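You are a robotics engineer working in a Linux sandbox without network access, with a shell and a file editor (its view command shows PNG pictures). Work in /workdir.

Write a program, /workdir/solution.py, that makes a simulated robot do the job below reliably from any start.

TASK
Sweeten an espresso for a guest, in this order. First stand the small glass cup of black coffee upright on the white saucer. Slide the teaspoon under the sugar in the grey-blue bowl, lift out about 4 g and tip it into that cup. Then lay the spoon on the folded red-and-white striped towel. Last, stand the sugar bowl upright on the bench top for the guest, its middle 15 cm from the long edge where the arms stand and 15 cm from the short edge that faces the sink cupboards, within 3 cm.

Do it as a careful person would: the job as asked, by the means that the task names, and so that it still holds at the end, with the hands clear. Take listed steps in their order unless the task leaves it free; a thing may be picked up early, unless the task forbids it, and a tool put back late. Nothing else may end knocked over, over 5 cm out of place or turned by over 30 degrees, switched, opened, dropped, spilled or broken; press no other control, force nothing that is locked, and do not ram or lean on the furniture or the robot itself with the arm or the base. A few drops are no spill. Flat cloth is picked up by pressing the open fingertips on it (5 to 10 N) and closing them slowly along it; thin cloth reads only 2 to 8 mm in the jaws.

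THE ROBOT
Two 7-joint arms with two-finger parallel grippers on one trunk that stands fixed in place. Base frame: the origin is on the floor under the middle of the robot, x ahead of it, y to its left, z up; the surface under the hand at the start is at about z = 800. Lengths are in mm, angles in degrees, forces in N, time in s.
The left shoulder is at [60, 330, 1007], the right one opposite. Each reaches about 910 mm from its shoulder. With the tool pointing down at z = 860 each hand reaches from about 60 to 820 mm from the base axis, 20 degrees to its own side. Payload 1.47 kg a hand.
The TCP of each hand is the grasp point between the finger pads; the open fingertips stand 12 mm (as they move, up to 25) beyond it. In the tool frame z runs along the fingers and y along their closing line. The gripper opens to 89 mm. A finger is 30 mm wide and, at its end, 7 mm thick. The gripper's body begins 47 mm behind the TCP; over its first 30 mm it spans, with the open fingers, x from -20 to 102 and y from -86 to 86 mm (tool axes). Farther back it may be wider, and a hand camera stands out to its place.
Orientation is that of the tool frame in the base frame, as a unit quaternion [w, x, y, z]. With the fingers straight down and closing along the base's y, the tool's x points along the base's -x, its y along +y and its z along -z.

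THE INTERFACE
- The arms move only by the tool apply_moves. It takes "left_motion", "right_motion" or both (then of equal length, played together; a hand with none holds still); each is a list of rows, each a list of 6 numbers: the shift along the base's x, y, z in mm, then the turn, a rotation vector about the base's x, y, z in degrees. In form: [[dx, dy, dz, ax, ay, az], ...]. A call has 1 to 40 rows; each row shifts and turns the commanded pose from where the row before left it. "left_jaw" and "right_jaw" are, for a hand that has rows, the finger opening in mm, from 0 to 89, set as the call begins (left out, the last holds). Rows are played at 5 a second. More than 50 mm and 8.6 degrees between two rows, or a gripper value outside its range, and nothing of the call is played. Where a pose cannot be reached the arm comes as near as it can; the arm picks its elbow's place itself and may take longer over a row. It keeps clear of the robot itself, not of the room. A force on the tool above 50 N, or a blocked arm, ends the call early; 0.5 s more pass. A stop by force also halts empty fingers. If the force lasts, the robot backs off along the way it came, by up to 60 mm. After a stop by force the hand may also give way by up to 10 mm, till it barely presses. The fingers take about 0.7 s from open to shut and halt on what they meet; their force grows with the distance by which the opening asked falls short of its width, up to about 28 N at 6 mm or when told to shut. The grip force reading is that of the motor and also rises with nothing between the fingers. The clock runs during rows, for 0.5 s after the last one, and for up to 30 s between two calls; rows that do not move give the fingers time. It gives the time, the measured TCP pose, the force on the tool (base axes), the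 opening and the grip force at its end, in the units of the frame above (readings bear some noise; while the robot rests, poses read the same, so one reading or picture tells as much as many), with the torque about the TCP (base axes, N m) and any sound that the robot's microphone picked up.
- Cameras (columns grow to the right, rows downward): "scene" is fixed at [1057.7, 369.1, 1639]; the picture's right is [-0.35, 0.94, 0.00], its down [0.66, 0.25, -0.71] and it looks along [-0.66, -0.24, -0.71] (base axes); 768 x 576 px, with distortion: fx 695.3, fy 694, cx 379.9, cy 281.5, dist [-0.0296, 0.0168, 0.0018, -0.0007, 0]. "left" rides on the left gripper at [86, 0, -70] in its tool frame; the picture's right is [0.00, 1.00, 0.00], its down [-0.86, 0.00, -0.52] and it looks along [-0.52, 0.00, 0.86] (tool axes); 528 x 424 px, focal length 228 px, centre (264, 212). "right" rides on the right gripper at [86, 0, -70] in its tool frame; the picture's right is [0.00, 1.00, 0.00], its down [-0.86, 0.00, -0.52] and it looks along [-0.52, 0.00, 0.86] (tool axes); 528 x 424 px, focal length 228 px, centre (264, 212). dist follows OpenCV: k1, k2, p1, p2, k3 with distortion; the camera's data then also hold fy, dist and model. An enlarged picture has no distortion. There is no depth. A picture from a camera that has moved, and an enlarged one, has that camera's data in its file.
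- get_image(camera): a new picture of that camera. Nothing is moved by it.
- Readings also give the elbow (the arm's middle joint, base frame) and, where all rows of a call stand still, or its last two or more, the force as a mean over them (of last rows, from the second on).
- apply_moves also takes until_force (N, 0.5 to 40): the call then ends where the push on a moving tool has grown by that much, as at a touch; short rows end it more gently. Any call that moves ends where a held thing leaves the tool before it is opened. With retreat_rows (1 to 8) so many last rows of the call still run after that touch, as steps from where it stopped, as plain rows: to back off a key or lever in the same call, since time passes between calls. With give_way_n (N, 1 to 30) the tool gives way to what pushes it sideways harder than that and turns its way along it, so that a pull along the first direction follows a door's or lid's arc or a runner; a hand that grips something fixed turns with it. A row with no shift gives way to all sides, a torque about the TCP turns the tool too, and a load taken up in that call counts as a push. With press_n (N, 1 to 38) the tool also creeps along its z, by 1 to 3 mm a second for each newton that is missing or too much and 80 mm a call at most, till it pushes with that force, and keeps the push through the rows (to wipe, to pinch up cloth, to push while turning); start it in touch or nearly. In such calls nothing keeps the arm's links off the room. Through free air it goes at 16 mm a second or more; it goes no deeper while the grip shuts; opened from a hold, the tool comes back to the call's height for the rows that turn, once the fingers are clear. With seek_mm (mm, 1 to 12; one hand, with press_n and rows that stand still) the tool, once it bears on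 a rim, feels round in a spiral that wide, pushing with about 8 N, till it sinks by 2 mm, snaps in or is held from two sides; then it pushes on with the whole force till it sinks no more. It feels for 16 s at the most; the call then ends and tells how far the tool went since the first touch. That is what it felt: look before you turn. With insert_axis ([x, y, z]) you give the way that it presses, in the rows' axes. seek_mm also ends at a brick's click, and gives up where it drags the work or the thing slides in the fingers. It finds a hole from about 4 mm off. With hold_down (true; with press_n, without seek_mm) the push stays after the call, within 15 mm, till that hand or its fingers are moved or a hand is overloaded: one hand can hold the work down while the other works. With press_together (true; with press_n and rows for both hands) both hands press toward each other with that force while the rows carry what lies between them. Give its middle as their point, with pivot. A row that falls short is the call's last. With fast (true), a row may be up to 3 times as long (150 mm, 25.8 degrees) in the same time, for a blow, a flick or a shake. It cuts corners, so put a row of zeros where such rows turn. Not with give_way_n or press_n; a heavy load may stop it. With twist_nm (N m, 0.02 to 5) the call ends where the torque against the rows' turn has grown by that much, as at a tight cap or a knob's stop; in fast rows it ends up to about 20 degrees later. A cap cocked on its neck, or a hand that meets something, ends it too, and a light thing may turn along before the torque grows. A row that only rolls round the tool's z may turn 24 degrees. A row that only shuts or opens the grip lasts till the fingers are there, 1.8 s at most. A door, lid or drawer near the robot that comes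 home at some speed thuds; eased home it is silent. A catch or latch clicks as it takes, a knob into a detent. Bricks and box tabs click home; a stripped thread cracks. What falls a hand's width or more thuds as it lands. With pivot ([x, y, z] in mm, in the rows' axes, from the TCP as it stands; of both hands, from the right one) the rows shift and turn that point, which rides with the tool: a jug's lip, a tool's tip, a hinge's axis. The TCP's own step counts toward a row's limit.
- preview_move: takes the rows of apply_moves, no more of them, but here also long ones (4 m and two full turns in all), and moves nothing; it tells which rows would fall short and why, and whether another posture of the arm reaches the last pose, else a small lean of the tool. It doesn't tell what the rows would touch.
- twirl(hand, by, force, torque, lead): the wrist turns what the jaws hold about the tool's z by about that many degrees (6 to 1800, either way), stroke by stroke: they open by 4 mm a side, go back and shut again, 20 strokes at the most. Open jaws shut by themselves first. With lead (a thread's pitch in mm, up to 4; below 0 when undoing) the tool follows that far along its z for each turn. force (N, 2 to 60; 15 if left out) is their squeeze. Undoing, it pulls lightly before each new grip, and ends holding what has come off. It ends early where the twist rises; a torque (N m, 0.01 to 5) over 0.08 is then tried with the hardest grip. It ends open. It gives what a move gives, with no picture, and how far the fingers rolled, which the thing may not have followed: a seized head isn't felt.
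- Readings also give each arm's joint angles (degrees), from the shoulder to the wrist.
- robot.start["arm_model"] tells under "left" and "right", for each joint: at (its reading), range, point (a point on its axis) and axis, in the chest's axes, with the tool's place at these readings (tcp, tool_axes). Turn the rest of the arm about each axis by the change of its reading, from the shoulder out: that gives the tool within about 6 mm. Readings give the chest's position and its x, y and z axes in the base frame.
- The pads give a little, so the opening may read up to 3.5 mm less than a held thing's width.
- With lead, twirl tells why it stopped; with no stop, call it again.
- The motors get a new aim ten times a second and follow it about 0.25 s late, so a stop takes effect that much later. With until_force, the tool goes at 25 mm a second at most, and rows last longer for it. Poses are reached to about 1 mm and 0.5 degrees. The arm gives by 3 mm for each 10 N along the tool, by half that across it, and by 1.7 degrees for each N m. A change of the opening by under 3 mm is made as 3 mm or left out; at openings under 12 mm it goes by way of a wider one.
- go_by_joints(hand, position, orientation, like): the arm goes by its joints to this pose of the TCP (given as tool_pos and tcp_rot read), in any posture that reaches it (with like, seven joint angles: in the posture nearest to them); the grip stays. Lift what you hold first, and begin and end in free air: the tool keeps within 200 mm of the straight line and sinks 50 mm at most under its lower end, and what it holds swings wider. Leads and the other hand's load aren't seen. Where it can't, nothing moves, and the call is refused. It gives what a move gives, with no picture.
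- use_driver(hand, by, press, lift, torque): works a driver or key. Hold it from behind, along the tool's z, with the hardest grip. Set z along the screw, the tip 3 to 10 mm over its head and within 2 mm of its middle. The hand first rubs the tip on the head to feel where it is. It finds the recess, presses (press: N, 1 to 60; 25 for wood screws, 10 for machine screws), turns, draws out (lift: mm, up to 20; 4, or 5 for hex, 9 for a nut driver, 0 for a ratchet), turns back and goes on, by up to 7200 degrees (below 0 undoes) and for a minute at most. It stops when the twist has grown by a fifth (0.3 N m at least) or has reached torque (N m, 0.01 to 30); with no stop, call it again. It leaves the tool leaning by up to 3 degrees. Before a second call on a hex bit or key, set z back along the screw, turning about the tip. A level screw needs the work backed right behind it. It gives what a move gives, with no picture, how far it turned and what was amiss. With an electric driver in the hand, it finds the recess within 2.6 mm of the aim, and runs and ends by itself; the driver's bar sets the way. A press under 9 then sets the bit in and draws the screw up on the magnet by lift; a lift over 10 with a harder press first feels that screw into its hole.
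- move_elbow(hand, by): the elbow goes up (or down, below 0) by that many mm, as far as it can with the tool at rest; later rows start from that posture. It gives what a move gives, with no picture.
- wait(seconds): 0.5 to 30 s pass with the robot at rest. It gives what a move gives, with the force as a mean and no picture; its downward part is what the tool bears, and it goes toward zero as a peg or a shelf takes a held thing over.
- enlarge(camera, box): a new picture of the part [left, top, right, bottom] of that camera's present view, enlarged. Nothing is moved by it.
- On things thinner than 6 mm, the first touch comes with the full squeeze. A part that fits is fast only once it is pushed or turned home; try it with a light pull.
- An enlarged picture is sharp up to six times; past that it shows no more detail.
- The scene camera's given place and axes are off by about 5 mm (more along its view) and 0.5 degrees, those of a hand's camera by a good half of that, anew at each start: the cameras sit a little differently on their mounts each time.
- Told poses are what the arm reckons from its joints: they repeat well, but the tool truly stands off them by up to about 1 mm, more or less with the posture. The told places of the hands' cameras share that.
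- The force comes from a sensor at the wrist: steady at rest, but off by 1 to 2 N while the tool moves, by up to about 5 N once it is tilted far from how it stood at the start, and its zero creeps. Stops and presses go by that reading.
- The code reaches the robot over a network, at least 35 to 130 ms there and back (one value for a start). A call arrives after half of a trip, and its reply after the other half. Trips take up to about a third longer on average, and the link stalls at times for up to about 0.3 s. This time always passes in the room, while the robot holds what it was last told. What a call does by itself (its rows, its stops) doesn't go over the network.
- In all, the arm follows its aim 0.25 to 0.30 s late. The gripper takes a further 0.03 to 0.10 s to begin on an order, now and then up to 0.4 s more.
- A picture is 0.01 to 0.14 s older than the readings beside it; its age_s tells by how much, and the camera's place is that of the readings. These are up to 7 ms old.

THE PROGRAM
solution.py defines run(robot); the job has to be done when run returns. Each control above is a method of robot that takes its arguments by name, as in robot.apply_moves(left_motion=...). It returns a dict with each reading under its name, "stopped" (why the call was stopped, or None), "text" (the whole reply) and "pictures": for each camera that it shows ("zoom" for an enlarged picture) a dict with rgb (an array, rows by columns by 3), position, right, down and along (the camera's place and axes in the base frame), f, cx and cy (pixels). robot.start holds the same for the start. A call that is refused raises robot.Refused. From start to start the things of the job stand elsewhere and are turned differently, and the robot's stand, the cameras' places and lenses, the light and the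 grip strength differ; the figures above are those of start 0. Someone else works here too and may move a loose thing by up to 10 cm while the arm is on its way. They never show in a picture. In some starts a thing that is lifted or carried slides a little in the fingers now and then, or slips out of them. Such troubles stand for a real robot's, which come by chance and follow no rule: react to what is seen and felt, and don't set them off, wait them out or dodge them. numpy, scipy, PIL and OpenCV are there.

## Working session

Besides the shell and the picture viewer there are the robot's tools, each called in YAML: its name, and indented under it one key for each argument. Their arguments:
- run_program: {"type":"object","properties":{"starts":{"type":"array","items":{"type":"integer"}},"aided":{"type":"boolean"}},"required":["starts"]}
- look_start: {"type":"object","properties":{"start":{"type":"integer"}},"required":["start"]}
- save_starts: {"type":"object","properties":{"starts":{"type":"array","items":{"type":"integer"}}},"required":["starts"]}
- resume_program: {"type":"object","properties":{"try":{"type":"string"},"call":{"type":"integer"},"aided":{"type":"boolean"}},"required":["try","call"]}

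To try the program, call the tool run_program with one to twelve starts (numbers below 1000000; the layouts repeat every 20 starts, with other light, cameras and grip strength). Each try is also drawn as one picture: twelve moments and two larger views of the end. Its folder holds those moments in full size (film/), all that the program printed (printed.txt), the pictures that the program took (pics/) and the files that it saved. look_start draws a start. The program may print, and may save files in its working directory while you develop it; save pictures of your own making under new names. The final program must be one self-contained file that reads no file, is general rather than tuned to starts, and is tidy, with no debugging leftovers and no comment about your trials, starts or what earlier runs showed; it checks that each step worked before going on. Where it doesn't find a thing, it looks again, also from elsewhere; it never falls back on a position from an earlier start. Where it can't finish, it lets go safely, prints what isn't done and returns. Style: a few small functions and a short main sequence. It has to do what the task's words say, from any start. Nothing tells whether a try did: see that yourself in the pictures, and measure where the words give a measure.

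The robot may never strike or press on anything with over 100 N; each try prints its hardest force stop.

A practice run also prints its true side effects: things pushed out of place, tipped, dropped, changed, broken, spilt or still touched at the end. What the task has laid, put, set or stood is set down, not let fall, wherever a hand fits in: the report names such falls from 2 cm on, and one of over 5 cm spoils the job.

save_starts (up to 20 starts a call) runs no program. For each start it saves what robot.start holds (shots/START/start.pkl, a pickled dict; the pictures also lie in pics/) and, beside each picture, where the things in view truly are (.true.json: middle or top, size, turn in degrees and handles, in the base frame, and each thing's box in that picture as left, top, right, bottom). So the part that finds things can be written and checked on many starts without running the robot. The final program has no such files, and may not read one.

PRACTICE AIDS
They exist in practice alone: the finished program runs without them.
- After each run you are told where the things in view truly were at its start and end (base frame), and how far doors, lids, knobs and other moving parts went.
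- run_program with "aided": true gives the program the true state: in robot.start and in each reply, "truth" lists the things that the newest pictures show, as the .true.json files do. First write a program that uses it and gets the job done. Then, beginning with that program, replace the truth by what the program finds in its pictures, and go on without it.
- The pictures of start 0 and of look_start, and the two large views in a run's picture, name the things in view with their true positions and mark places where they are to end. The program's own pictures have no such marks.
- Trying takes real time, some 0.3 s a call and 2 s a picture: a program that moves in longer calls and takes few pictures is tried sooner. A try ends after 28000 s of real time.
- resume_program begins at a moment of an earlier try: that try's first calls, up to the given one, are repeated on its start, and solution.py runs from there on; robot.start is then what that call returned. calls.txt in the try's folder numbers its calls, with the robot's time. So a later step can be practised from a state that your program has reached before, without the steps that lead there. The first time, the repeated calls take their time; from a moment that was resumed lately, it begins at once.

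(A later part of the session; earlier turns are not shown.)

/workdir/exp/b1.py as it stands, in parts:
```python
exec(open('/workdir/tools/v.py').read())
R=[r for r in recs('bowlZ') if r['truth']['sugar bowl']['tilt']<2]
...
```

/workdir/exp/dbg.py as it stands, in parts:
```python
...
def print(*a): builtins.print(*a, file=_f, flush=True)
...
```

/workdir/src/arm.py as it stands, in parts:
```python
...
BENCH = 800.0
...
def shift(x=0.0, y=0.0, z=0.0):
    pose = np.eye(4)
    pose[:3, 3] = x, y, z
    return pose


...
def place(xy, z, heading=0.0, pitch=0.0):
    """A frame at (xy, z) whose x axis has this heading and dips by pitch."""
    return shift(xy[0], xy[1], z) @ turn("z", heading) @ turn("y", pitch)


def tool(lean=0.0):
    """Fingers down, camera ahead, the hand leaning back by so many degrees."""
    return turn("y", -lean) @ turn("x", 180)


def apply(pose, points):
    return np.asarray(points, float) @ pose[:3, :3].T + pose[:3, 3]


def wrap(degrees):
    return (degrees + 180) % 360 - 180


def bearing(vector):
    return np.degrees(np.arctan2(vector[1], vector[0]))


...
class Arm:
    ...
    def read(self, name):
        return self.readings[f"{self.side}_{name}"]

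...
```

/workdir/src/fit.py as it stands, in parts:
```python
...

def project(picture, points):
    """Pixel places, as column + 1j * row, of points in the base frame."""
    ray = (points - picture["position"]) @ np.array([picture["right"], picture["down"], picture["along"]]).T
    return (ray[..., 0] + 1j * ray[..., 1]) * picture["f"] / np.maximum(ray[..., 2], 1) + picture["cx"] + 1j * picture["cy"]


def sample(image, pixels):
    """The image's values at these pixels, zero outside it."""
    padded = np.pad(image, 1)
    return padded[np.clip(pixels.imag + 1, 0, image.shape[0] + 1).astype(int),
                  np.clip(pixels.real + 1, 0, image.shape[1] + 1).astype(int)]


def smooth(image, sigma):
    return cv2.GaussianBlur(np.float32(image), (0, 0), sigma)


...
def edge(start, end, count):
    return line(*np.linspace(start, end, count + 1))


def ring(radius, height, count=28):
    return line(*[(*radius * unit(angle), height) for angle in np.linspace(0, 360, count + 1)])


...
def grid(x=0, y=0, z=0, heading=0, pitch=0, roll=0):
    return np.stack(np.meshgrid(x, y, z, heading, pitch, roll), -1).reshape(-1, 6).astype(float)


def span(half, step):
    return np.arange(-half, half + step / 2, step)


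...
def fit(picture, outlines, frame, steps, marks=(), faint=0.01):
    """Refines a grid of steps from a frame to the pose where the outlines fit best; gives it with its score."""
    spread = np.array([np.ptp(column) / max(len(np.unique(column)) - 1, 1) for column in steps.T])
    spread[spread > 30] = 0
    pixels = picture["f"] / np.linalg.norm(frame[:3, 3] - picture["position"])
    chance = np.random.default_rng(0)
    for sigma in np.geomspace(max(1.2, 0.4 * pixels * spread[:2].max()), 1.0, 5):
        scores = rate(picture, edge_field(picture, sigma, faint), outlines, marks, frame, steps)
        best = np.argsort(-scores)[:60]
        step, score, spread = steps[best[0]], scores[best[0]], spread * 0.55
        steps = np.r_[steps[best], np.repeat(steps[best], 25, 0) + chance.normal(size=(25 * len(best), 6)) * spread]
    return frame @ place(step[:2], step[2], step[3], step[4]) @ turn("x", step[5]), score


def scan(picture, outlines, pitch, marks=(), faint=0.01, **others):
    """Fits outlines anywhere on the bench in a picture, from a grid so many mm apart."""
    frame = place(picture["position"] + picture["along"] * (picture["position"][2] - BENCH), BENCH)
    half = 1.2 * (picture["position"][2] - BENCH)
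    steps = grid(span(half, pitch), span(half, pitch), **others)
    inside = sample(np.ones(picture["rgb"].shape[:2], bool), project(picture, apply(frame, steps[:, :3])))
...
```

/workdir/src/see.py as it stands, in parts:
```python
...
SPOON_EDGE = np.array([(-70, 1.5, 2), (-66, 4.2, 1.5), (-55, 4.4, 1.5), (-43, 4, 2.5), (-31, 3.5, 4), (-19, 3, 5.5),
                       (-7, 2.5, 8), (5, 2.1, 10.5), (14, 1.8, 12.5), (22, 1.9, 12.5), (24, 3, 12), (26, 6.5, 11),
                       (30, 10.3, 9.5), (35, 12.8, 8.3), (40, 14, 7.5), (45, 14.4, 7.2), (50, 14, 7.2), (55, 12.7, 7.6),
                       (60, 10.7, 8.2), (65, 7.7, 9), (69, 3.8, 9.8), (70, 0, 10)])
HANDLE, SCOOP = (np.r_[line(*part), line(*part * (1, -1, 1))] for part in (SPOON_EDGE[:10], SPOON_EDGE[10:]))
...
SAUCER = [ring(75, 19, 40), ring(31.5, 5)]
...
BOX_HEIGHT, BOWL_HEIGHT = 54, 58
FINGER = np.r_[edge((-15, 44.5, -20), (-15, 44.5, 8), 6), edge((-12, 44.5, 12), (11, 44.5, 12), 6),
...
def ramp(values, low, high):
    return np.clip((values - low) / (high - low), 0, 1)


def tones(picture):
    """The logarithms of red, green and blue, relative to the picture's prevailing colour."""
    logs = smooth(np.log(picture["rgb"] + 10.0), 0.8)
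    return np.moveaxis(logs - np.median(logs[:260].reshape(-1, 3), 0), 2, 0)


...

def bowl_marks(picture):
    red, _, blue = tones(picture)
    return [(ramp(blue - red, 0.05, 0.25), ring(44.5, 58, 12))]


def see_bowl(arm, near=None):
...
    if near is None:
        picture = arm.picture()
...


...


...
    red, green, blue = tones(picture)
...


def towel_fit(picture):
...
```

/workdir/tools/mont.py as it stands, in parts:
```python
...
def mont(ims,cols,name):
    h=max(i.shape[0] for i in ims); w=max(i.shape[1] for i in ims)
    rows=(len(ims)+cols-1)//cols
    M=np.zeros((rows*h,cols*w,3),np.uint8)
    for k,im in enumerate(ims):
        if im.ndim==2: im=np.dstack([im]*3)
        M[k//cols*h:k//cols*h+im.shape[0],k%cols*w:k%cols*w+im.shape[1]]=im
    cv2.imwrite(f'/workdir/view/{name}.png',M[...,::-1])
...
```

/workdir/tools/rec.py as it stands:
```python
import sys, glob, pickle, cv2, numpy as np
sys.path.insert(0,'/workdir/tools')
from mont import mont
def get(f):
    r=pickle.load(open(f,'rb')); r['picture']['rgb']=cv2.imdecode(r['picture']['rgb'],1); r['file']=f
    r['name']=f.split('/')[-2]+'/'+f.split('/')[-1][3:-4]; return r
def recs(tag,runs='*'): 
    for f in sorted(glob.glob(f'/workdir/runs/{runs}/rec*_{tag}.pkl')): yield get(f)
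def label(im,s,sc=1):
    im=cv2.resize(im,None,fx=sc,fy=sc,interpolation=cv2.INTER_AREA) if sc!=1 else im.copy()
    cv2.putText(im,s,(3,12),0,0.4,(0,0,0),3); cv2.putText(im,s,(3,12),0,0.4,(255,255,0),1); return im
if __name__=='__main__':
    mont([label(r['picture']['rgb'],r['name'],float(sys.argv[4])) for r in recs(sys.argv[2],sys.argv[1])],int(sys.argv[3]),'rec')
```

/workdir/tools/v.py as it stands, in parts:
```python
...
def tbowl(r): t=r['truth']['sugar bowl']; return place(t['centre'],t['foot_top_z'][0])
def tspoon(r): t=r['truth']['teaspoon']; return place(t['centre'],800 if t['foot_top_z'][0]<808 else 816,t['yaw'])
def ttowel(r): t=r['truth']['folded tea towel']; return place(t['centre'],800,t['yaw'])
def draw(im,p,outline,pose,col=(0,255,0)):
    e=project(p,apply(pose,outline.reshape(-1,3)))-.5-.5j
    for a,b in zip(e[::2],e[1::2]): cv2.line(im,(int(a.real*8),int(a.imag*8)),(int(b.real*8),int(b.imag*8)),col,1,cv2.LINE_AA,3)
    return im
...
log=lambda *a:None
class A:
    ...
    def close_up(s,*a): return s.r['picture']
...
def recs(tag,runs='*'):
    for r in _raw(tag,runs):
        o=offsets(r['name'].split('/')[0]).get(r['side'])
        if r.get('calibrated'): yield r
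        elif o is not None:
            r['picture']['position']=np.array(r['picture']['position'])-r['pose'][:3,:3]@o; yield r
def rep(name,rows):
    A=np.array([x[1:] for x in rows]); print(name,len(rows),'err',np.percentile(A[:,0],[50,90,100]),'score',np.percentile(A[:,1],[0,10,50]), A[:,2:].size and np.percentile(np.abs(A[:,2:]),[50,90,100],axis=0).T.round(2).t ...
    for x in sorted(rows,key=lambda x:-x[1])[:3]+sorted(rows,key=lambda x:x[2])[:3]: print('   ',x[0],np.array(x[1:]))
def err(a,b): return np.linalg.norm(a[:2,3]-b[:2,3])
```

View /workdir/view/a.png

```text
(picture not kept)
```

```bash
cd /workdir && python - <<'E'
s=open('src/see.py').read()
s=s[:s.index('def bowl_marks')]
s=s.replace('BOWL = [np.r_[ring(46.2, 58), ring(43, 58)]]','BOWL = [np.r_[ring(47, 58), ring(44.3, 58)]]')
s+='''def bowl_marks(picture):
    red, _, blue = tones(picture)
    return [(ramp(blue - red, 0.05, 0.25), ring(44.5, 58, 12))]


def see_bowl(arm, near=None):
    """The sugar bowl's foot, on the box or on the bench."""
    if near is None:
        picture = arm.picture()
        near, _ = scan(picture, BOWL, 3, bowl_marks(picture), z=(0, BOX_HEIGHT))
    picture = arm.close_up(apply(near, (0, 0, BOWL_HEIGHT)), 75)
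    pose, score = fit(picture, BOWL, near, grid(span(24, 1.5), span(24, 1.5)), bowl_marks(picture))
    log('see bowl', score)
    return pose if score > 0.2 else None


def on_plane(picture, mask, z):
    """Where the marked pixels lie, if they are at this height."""
    rows, columns = np.nonzero(mask)
    rays = (np.outer(columns + 0.5 - picture["cx"], picture["right"]) + np.outer(rows + 0.5 - picture["cy"], picture["down"])
            + picture["f"] * np.asarray(picture["along"]))
    return (picture["position"] + rays * (z - picture["position"][2]) / rays[:, 2:])[:, :2]


def stripes(picture):
    red, green, blue = tones(picture)
    return ramp(red - green - 1.5 * np.abs(green - blue), 0.15, 0.45)


def towel_fit(picture):
    def rows(places):
        return np.array([(x, y, 16) for x in places for y in range(-70, 71, 14)], float)
    red = smooth(stripes(picture), 1.0)
    pale = ramp(tones(picture)[2], -0.1, 0.2) * (1 - red)
    outline = np.concatenate([edge((x, -70, 16), (x, 70, 16), 4) for x in (-36.5, -28.5, -4, 4, 28.5, 36.5)])
    return scan(picture, [outline], 6, [(red, rows((-67, -32.5, 0, 32.5, 67))), (pale, rows((-50, -17, 17, 50)))], heading=range(0, 180, 6))
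'''
open('src/see.py','w').write(s)
E
cat > exp/b2.py <<'E'
exec(open('/workdir/tools/v.py').read())
rows=[]
for r in recs('bowlZ'):
    if r['truth']['sugar bowl']['tilt']>2: continue
    T=tbowl(r); sc=[]; log=lambda *a:sc.append(a[1]); p=see_bowl(A(r),T@shift(7,-9)); rows.append((r['name'],err(p,T) if p is not None else 999,sc[0]))
rep('bowlZ',rows)
ims=[]
for r in recs('towel'):
    p=r['picture']; im=p['rgb'].copy(); m=stripes(p)>0.5; im[m]=(0,255,0)
    ims.append(label(im,r['name'],0.6))
mont(ims,5,'a')
E
python exp/b2.py
```

```text
bowlZ 48 err [  2.01 999.   999.  ] score [0.04 0.08 0.58] 0
    016_start9/033_bowlZ [999.     0.16]
    016_start9/034_bowlZ [999.     0.08]
    016_start9/035_bowlZ [999.     0.04]
    016_start9/035_bowlZ [999.     0.04]
    020_start125/047_bowlZ [999.     0.05]
    020_start134/034_bowlZ [999.     0.05]
```

View /workdir/view/a.png

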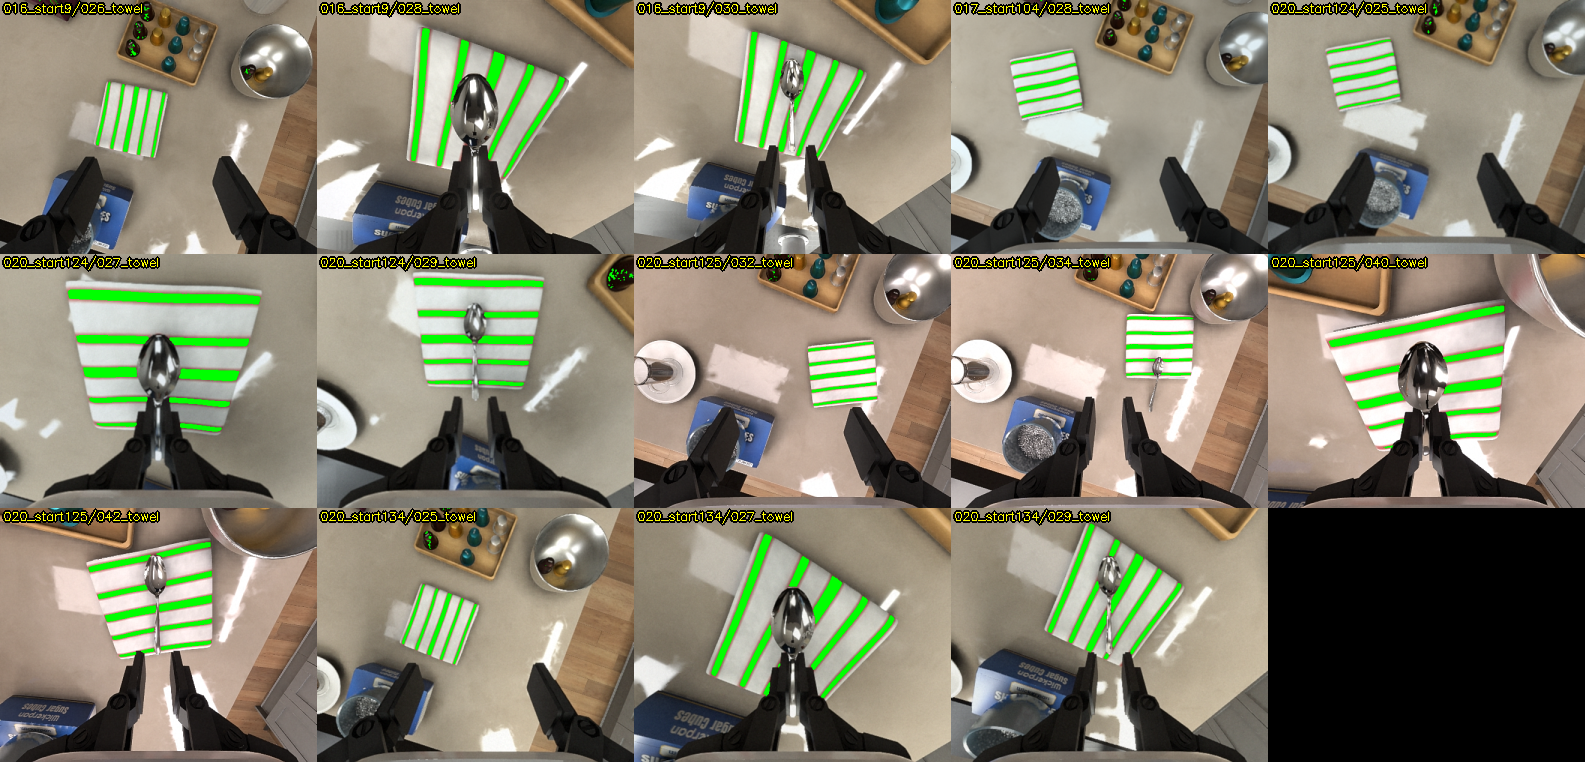

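```bash
cd /workdir && python - <<'E'
s=open('src/see.py').read()
s=s[:s.index('def bowl_marks')]
s+='''def see_bowl(arm, near=None):
    """The sugar bowl's foot, on the box or on the bench."""
    if near is None:
        picture = arm.picture()
        red, _, blue = tones(picture)
        near, _ = scan(picture, BOWL, 3, [(ramp(blue - red, 0.05, 0.25), ring(44.5, 58, 12))], z=(0, BOX_HEIGHT))
    picture = arm.close_up(apply(near, (0, 0, BOWL_HEIGHT)), 75)
    pose, score = fit(picture, BOWL, near, grid(span(24, 1.5), span(24, 1.5)))
    log('see bowl', score)
    return pose if score > 0.33 else None


def on_plane(picture, mask, z):
    """Where the marked pixels lie, if they are at this height."""
    rows, columns = np.nonzero(mask)
    rays = np.c_[columns + 0.5 - picture["cx"], rows + 0.5 - picture["cy"], np.full(len(rows), picture["f"])] @ axes(picture)
    return (picture["position"] + rays * (z - picture["position"][2]) / rays[:, 2:])[:, :2]


def grow(mask, pixels):
    return cv2.dilate(np.float32(mask), np.ones((2 * pixels + 1,) * 2))


def stripes(picture):
    red, green, blue = tones(picture)
    return (red - green - 1.5 * np.abs(green - blue) > 0.3) * grow(blue > -0.15, 4)


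def see_towel(arm, near=None):
    """The middle of the rectangle that the red stripes span."""
    picture = arm.picture()
    points = on_plane(picture, cv2.medianBlur(stripes(picture), 3), BENCH + TOWEL_HEIGHT)
    if len(points) < 300:
        return None
    middle = np.median(points, 0)
    for _ in range(4):
        middle, size, _ = cv2.minAreaRect(np.float32(points[np.linalg.norm(points - middle, axis=1) < 115]))
    log('see towel', size)
    return np.array(middle) if 125 < min(size) and max(size) < 180 else None


def spoon_marks(picture, pixels):
    """Polished steel is a busy patch with a calm and fairly light margin."""
    red, green, blue = tones(picture)
    busy = ramp(smooth(np.abs(green - smooth(green, 2)), 1.0), 0.02, 0.08)
    steel = busy * ramp(np.abs(red - blue), 0.45, 0.25) * (1 - grow(stripes(picture), 1))
    margin = np.r_[SPOON_EDGE[1::2] + (0, 10, 0), SPOON_EDGE[1::2] * (1, -1, 1) - (0, 10, 0)]
    return [(steel, SPOON_EDGE[2:10] * (1, 0, 1)), (steel, np.r_[SPOON_EDGE[12:20] * (1, 0.5, 1), SPOON_EDGE[12:20] * (1, -0.5, 1)]),
            (ramp(green, -0.9, -0.5) * np.maximum(1 - busy, grow(stripes(picture), 2)), margin)]
'''
s=s.replace('BOX_HEIGHT, BOWL_HEIGHT = 54, 58','BOX_HEIGHT, BOWL_HEIGHT, TOWEL_HEIGHT = 54, 58, 16')
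open('src/see.py','w').write(s)
s=open('src/fit.py').read()
s=s.replace('''def project(picture, points):''','''def axes(picture):
    return np.array([picture["right"], picture["down"], picture["along"]])


def project(picture, points):''').replace('np.array([picture["right"], picture["down"], picture["along"]]).T\n    return (ray','axes(picture).T\n    return (ray')
open('src/fit.py','w').write(s)
E
cat > exp/b2.py <<'E'
exec(open('/workdir/tools/v.py').read())
rows=[]
for r in recs('bowlZ'):
    if r['truth']['sugar bowl']['tilt']>2: continue
    T=tbowl(r); sc=[]; log=lambda *a:sc.append(a[1]); p=see_bowl(A(r),T@shift(7,-9)); see_bowl(A(r),T@shift(45,40)); rows.append((r['name'],err(p,T) if p is not None else 999,sc[0],sc[1]))
rep('bowlZ',rows); rows=[]
for r in recs('towel'):
    sc=[]; log=lambda *a:sc.append(a[1]); p=see_towel(A(r)); rows.append((r['name'],np.linalg.norm(p-ttowel(r)[:2,3]) if p is not None else 999,min(sc[0]),max(sc[0])))
rep('towel',rows); rows=[]; ims=[]; t=time.time()
for r in list(recs('spoon')):
    T=tspoon(r);p=r['picture']; pose,s=scan(p,[HANDLE[::2],SCOOP[::2]],5,spoon_marks(p,1),0.1,heading=range(0,360,10)); rows.append((r['name'],err(pose,T),s,wrap(bearing(pose[:2,0])-bearing(T[:2,0]))))
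    im=p['rgb'].copy(); draw(im,p,np.r_[HANDLE,SCOOP],pose); ims.append(label(im,r['name']+' %.2f'%s,0.6))
rep('spoon',rows); print(time.time()-t); mont(ims,5,'a')
E
python exp/b2.py
```

```text
bowlZ 48 err [1.74 2.63 3.29] score [0.38 0.47 0.62] [[0.14, 0.16, 0.21]]
    020_start125/048_bowlZ [3.29 0.67 0.14]
    017_start104/021_bowlZ [2.96 0.6  0.13]
    020_start124/031_bowlZ [2.74 0.62 0.14]
    020_start134/034_bowlZ [1.95 0.38 0.14]
    016_start9/035_bowlZ [1.68 0.39 0.11]
    020_start125/047_bowlZ [2.08 0.42 0.15]
towel 14 err [2.78 5.12 5.25] score [137.73 138.19 139.53] [[155.86, 158.33, 158.55]]
    020_start125/032_towel [  5.25 139.61 158.45]
    020_start124/025_towel [  5.22 139.01 156.49]
    020_start125/034_towel [  4.89 139.55 158.55]
    020_start134/027_towel [  3.29 137.73 153.2 ]
    016_start9/028_towel [  2.89 137.92 153.66]
    016_start9/030_towel [  2.09 138.84 155.99]
spoon 23 err [  1.89   4.74 303.18] score [0.27 0.33 0.42] [[0.59, 2.35, 109.29]]
    017_start100/024_spoon [ 303.18    0.27 -109.29]
    020_start125/035_spoon [10.52  0.31 -0.93]
    017_start100/015_spoon [5.03 0.38 0.94]
    017_start100/024_spoon [ 303.18    0.27 -109.29]
    020_start125/035_spoon [10.52  0.31 -0.93]
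    020_start131/014_spoon [1.48 0.32 2.38]
167.57579350471497
```

View /workdir/view/a.png

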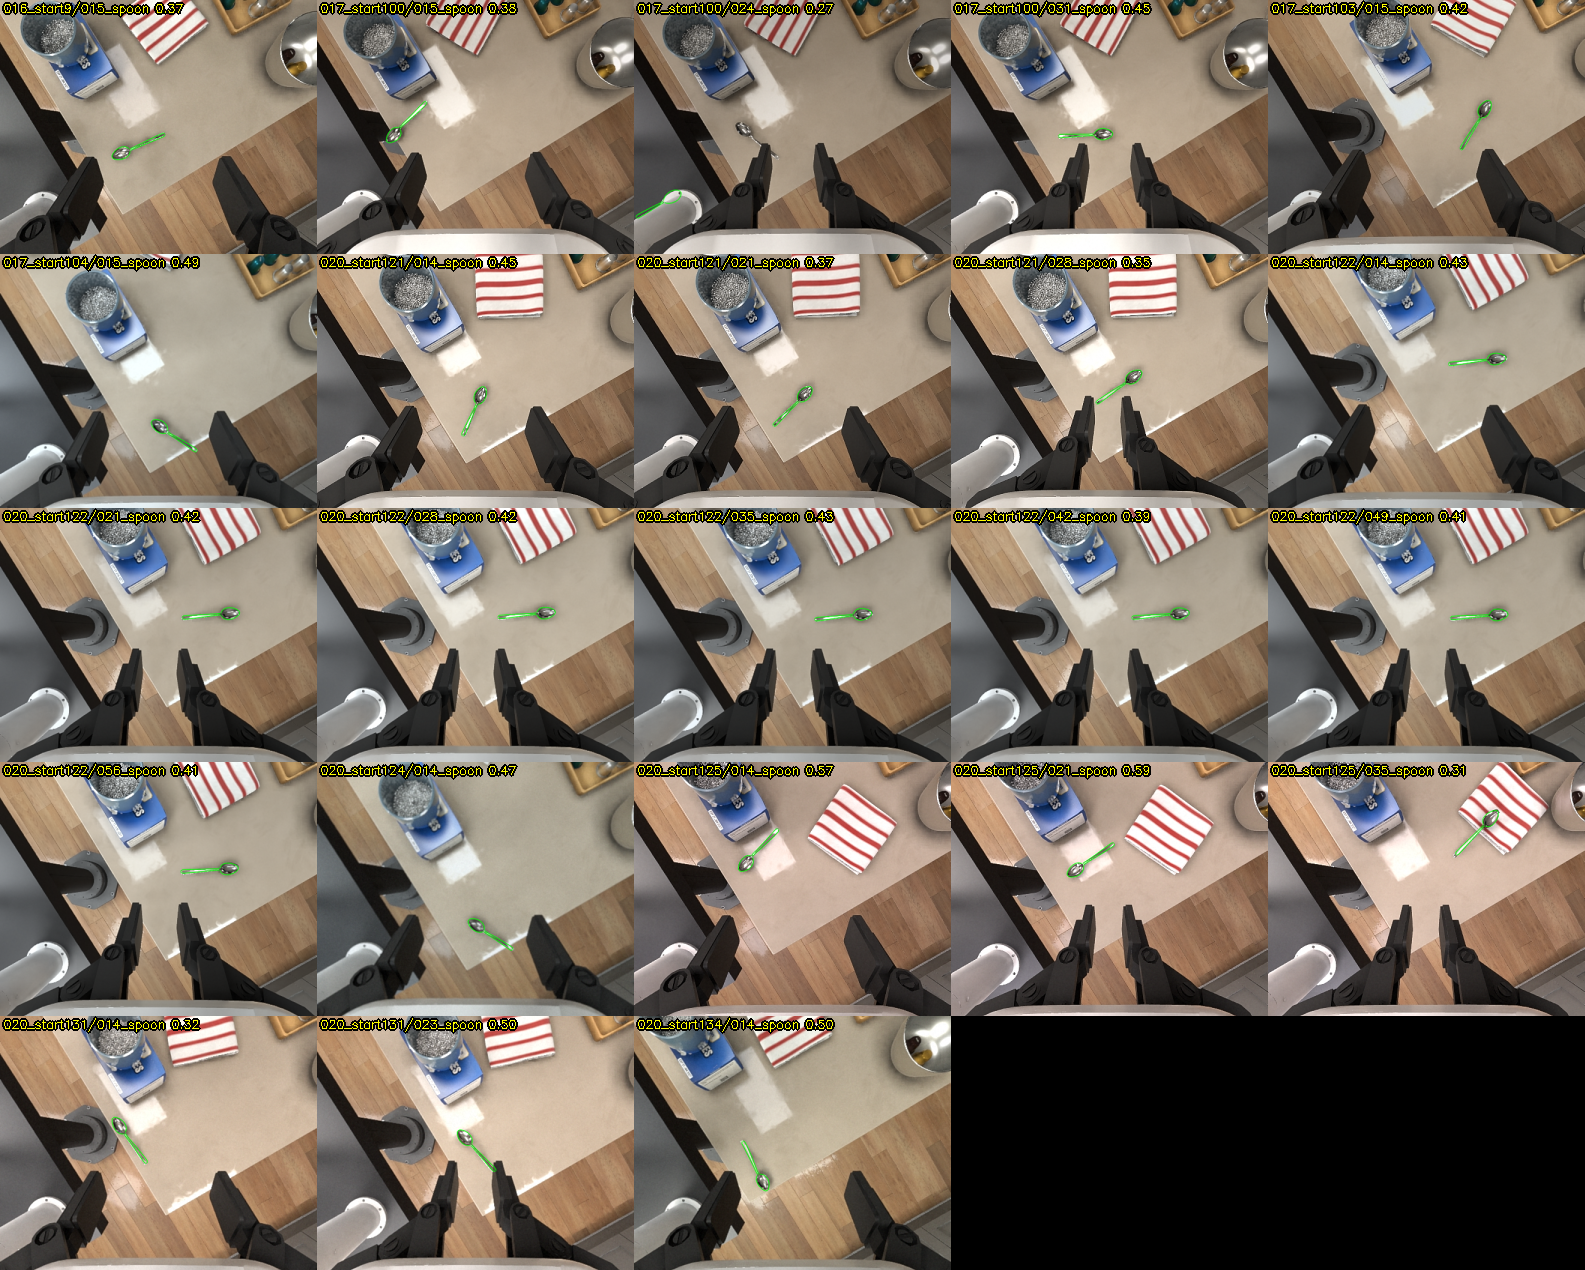

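```bash
cd /workdir && cat > exp/s1.py <<'E'
exec(open('/workdir/tools/v.py').read())
R=[r for r in recs('spoonZ') if r['truth']['teaspoon']['tilt']<6 and not r['holding']][::2]
for faint in(0.1,0.5):
    rows=[];ims=[]; t=time.time()
    for r in R:
        T=tspoon(r);p=r['picture']; pose,s=fit(p,[HANDLE,SCOOP],T@place((5,-4),0,6),grid(span(15,2.5),span(15,2.5),heading=span(15,3)),(),faint)
        _,s2=fit(p,[HANDLE,SCOOP],T@place((5,-44),0,36),grid(span(15,2.5),span(15,2.5),heading=span(15,3)),(),faint)
        d=np.linalg.inv(T)@pose
        rows.append((r['name'],err(pose,T),s,wrap(bearing(pose[:2,0])-bearing(T[:2,0])),d[0,3],d[1,3],s2))
        im=p['rgb'].copy(); draw(im,p,np.r_[HANDLE,SCOOP],pose); ims.append(label(im,r['name']+' %.2f'%s,0.6))
    rep('spoonZ',rows); print(time.time()-t, np.mean([x[3:] for x in rows],0))
o=np.argsort([x[2] for x in rows]); mont([ims[i] for i in o[:15]],5,'a')
E
python exp/s1.py
```

```text
spoonZ 39 err [1.3  2.16 2.96] score [0.5  0.51 0.6 ] [[0.41, 1.04, 1.77], [0.77, 1.72, 2.37], [0.93, 1.7, 2.91], [0.17, 0.29, 0.35]]
    020_start125/015_spoonZ [ 2.96  0.66 -0.45  0.54 -2.91  0.17]
    016_start9/018_spoonZ [ 2.61  0.67  0.9  -2.37 -1.08  0.21]
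    020_start125/017_spoonZ [ 2.57  0.61 -0.04  1.69 -1.93  0.19]
    020_start122/044_spoonZ [ 1.82  0.5  -0.4   1.53  0.99  0.05]
    017_start103/017_spoonZ [1.11 0.5  1.01 0.57 0.94 0.15]
    020_start122/037_spoonZ [ 0.71  0.5  -0.41  0.67  0.22  0.05]
11.750287294387817 [-0.06  0.01  0.15  0.17]
spoonZ 39 err [1.35 2.15 2.89] score [0.42 0.45 0.53] [[0.4, 1.14, 1.68], [0.55, 1.85, 2.35], [0.89, 1.67, 2.84], [0.14, 0.23, 0.28]]
    020_start125/015_spoonZ [ 2.89  0.59 -0.53  0.54 -2.84  0.14]
    020_start125/017_spoonZ [ 2.75  0.57 -0.28  2.01 -1.88  0.14]
    016_start9/018_spoonZ [ 2.57  0.62  1.13 -2.35 -1.03  0.19]
    020_start122/044_spoonZ [ 0.97  0.42 -0.69  0.32  0.91  0.05]
    020_start122/023_spoonZ [1.8  0.43 0.1  1.58 0.88 0.05]
    020_start122/037_spoonZ [ 0.7   0.44 -0.41  0.67  0.22  0.05]
11.899467945098877 [-0.08 -0.01  0.17  0.13]
```

View /workdir/view/a.png

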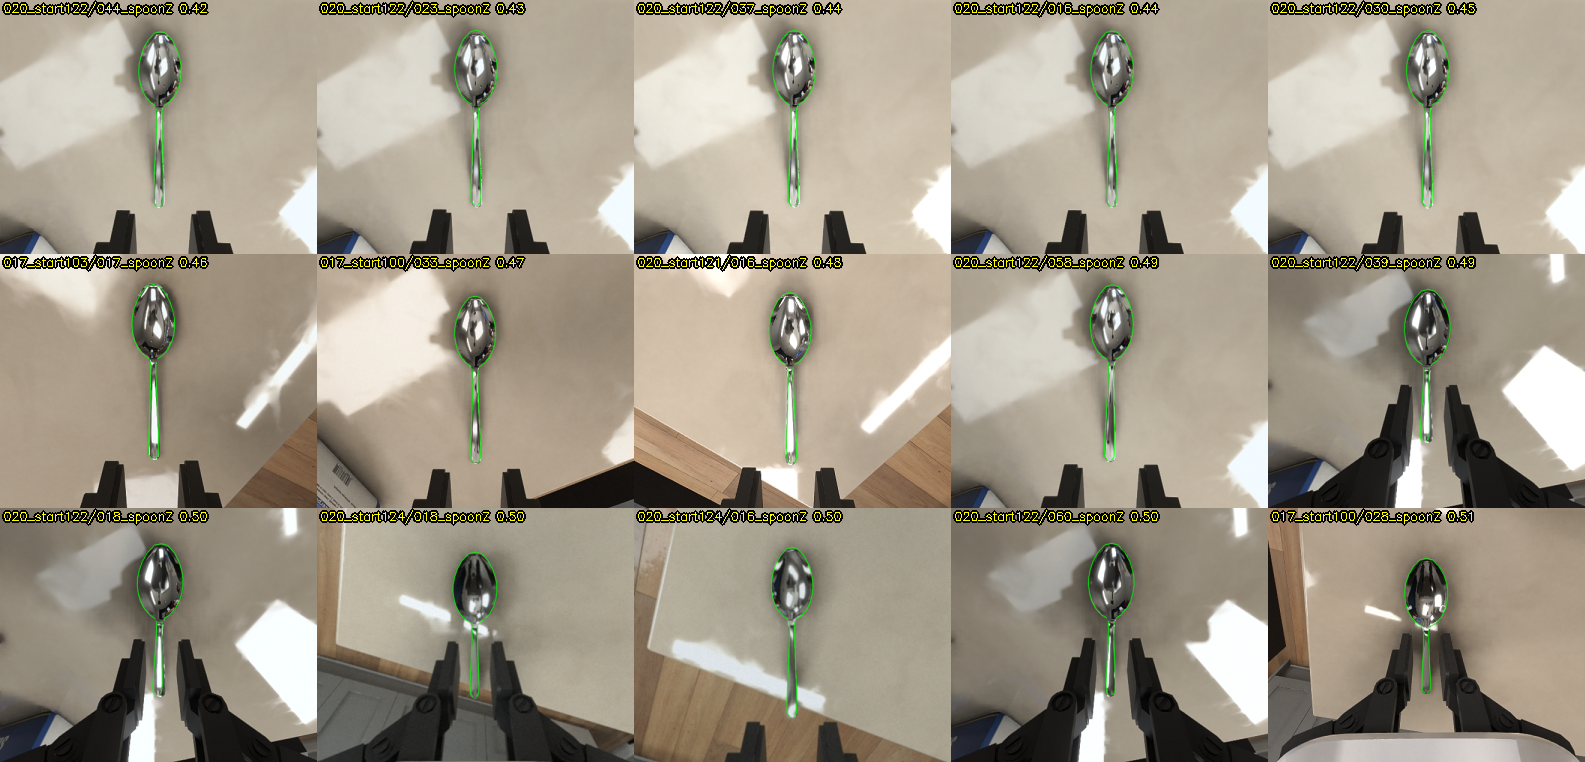

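```bash
cd /workdir && python - <<'E'
s=open('src/fit.py').read()
s=s.replace('''    spread = np.array([np.ptp(column) / max(len(np.unique(column)) - 1, 1) for column in steps.T])
    spread[spread > 30] = 0
''','''    spread = np.array([values[1] - values[0] if len(values) > 2 else 0 for values in map(np.unique, steps.T)])
''')
s=s.replace('def scan(picture, outlines, pitch, marks=(), faint=0.01, **others):','def scan(picture, outlines, pitch, marks=(), faint=0.01, **others):')
s=s.replace('''    inside = sample(np.ones(picture["rgb"].shape[:2], bool), project(picture, apply(frame, steps[:, :3])))
    return fit(picture, outlines, frame, steps[inside], marks, faint)''','''    inside = sample(np.ones(picture["rgb"].shape[:2], bool), project(picture, apply(frame, steps[:, :3])))
    return fit(picture, outlines, frame, steps[inside], marks, faint)''')
open('src/fit.py','w').write(s)
E
cat > exp/h1.py <<'E'
exec(open('/workdir/tools/v.py').read())
SCOOP_GRIP = shift(-52, 0, 1.5) @ tool(65) @ shift(z=-10)
PIN=np.array([-52,0,1.5]); ims=[]
for r in list(recs('held'))+list(recs('left')):
    p=r['picture']; F=r['pose']@np.linalg.inv(SCOOP_GRIP)@shift(*PIN)
    pose,s=fit(p,[SCOOP-PIN],F,grid(span(10,2.5),span(4,2),0,0,span(16,1),span(40,8)),(),0.1)
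    d=np.linalg.inv(F)@pose; e=Rotation.from_matrix(d[:3,:3]).as_euler('ZYX',degrees=True)
    S=pose@shift(*-PIN); t=r['truth']['teaspoon']
    print(r['name'],'%.2f'%s,d[:3,3],e,'centre err',apply(np.linalg.inv(S),t['centre']),'tilt',t['tilt'],round(np.degrees(np.arccos(S[2,2])),1),'w',r['width'])
    im=p['rgb'].copy(); draw(im,p,np.r_[HANDLE,SCOOP],S); ims.append(label(im,r['name']+' %.2f'%s,0.5))
mont(ims,6,'a')
E
python exp/h1.py
```

```text
016_start9/020_held 0.62 [ 3.35 -0.72  0.  ] [-0.   -2.31 -0.26] centre err [-1.62  0.48  5.11] tilt 25 23.0 w 8.8
016_start9/023_held 0.45 [6.29 1.17 0.  ] [-0.   -0.59  6.97] centre err [-4.96  0.03  7.2 ] tilt 2 7.0 w 8.8
016_start9/027_held 0.68 [ 2.87 -0.    0.  ] [-0.   -1.91 -0.48] centre err [-1.48 -0.    6.68] tilt 25 23.2 w 8.8
017_start103/022_held 0.59 [-0.58  0.79  0.  ] [ 0.    0.48 -5.26] centre err [ 0.93 -1.66  6.78] tilt 26 25.9 w 8.9
017_start103/025_held 0.46 [8.   0.19 0.  ] [ 0.   13.73 -2.86] centre err [-12.31  -0.47  10.27] tilt 6 14.1 w 8.9
017_start104/020_held 0.65 [ 2.2  -1.21  0.  ] [-0.   -1.17 -2.6 ] centre err [-2.3   2.44  6.65] tilt 25 23.8 w 8.8
017_start104/023_held 0.53 [ 1.03 -0.82  0.  ] [-0.   -1.7  -1.42] centre err [-1.53  1.03  4.34] tilt 1 2.0 w 8.8
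020_start124/019_held 0.62 [-0.51 -0.76  0.  ] [ 0.   -1.19 -3.01] centre err [0.03 0.34 5.6 ] tilt 29 27.1 w 8.7
020_start124/022_held 0.43 [ 0.42 -0.05  0.  ] [-0.   -1.86  3.15] centre err [-0.93  0.39  4.37] tilt 1 3.7 w 8.7
020_start124/026_held 0.61 [-0.09 -0.35  0.  ] [-0.   -1.08 -2.71] centre err [-0.81 -0.14  5.09] tilt 29 27.2 w 8.7
020_start125/026_held 0.58 [0.74 1.05 0.  ] [-0.   -0.91 13.54] centre err [-2.1  -0.65  8.2 ] tilt 34 30.1 w 9.0
020_start125/029_held 0.48 [1.98 1.49 0.  ] [ 0.    4.16 22.2 ] centre err [-3.21  1.22  9.05] tilt 27 22.6 w 9.0
020_start125/033_held 0.50 [2.98 1.21 0.  ] [-0.    5.05 20.65] centre err [-4.53  0.27  9.27] tilt 43 38.3 w 9.0
020_start134/019_held 0.68 [ 0.16 -1.41  0.  ] [ 0.   -0.89 -4.09] centre err [-0.44  0.58  7.01] tilt 28 27.3 w 8.8
020_start134/022_held 0.42 [-4.7  -0.59  0.  ] [0.   5.6  2.45] centre err [-0.09  0.36  5.96] tilt 6 6.3 w 8.8
020_start134/026_held 0.66 [-5.42 -0.56  0.  ] [ 0.    5.14 -0.24] centre err [0.62 0.2  5.08] tilt 27 26.5 w 8.8
016_start9/025_left 0.50 [ 1.05 -0.43  0.  ] [-0.   -2.29  4.18] centre err [-0.15  0.84  5.38] tilt 30 28.2 w 8.8
017_start104/027_left 0.63 [ 1.37 -0.71  0.  ] [ 0.   -0.06 -2.41] centre err [-0.89  1.53  7.05] tilt 43 42.8 w 8.8
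020_start124/024_left 0.49 [-4.71 -2.84  0.  ] [-0.   -1.25  9.57] centre err [4.36 3.23 4.62] tilt 31 30.3 w 8.7
020_start125/031_left 0.66 [-0.75  2.21  0.  ] [ 0.    2.49 24.23] centre err [-0.46 -0.4   8.36] tilt 44 39.6 w 9.0
020_start134/024_left 0.63 [-3.46 -1.14  0.  ] [-0.    6.22  0.92] centre err [-1.76  1.38  5.8 ] tilt 29 29.7 w 8.8
```

View /workdir/view/a.png

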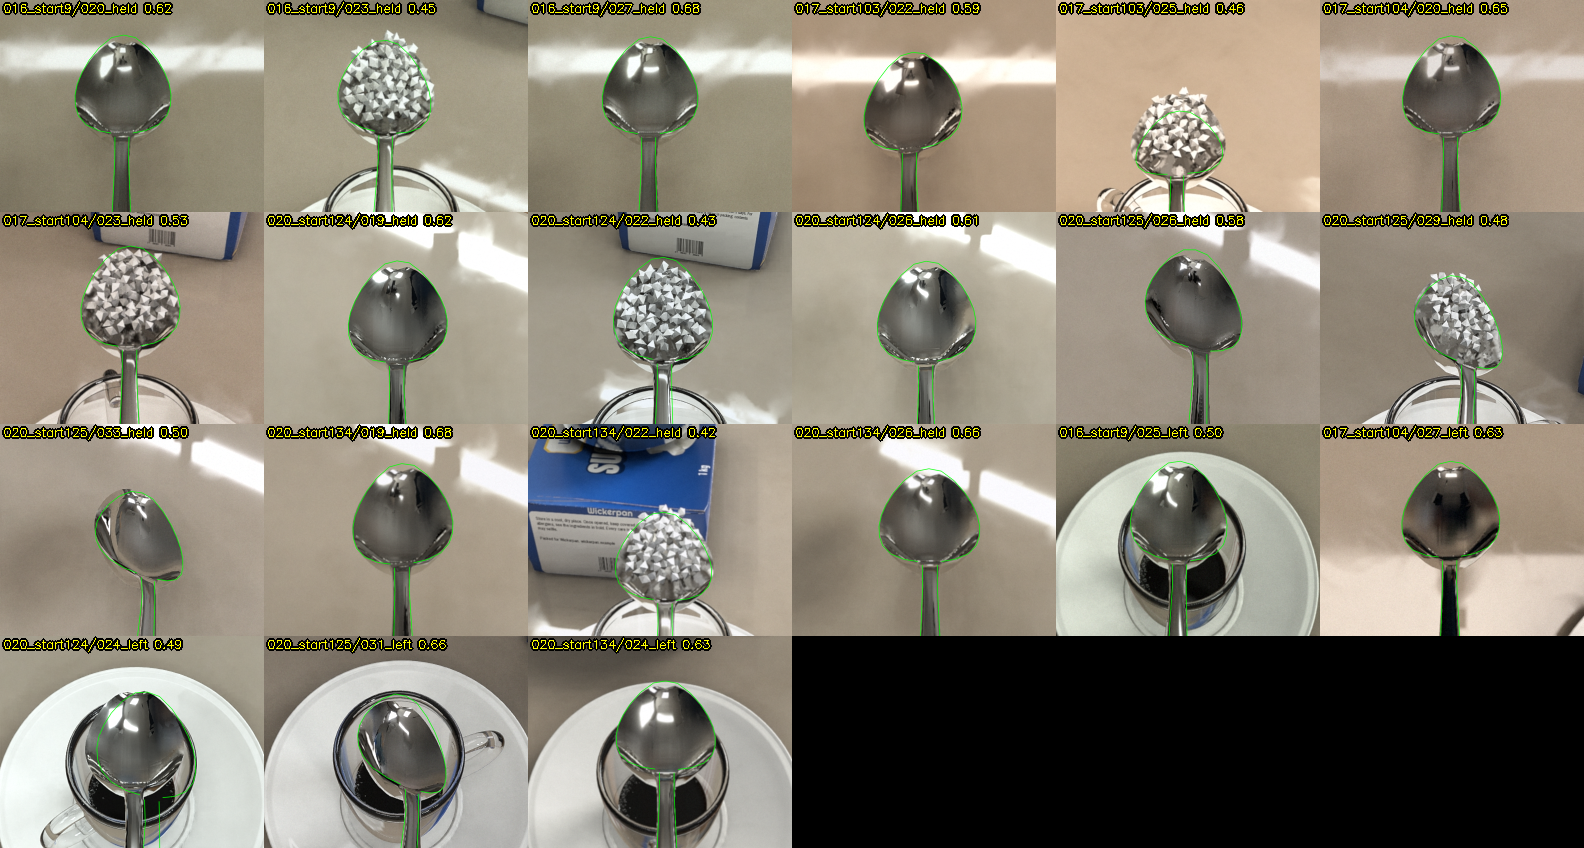

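```bash
cd /workdir && cat > exp/g1.py <<'E'
exec(open('/workdir/tools/v.py').read())
ims=[]
for r in recs('grams'):
    p=r['picture']; im=p['rgb'].copy(); draw(im,p,np.r_[HANDLE,SCOOP],r['spoon']); ims.append(label(im[::-1,::-1].copy(),r['name'],1))
    print(apply(np.linalg.inv(r['spoon']),p['position']))
mont(ims,3,'a')
E
python exp/g1.py
```

```text
[  31.23 -188.26   27.24]
[  30.43 -191.01   32.96]
[  32.14 -199.28   28.95]
[  35.08 -194.97   31.4 ]
[  30.82 -194.48   29.42]
[  38.07 -195.48   30.11]
```

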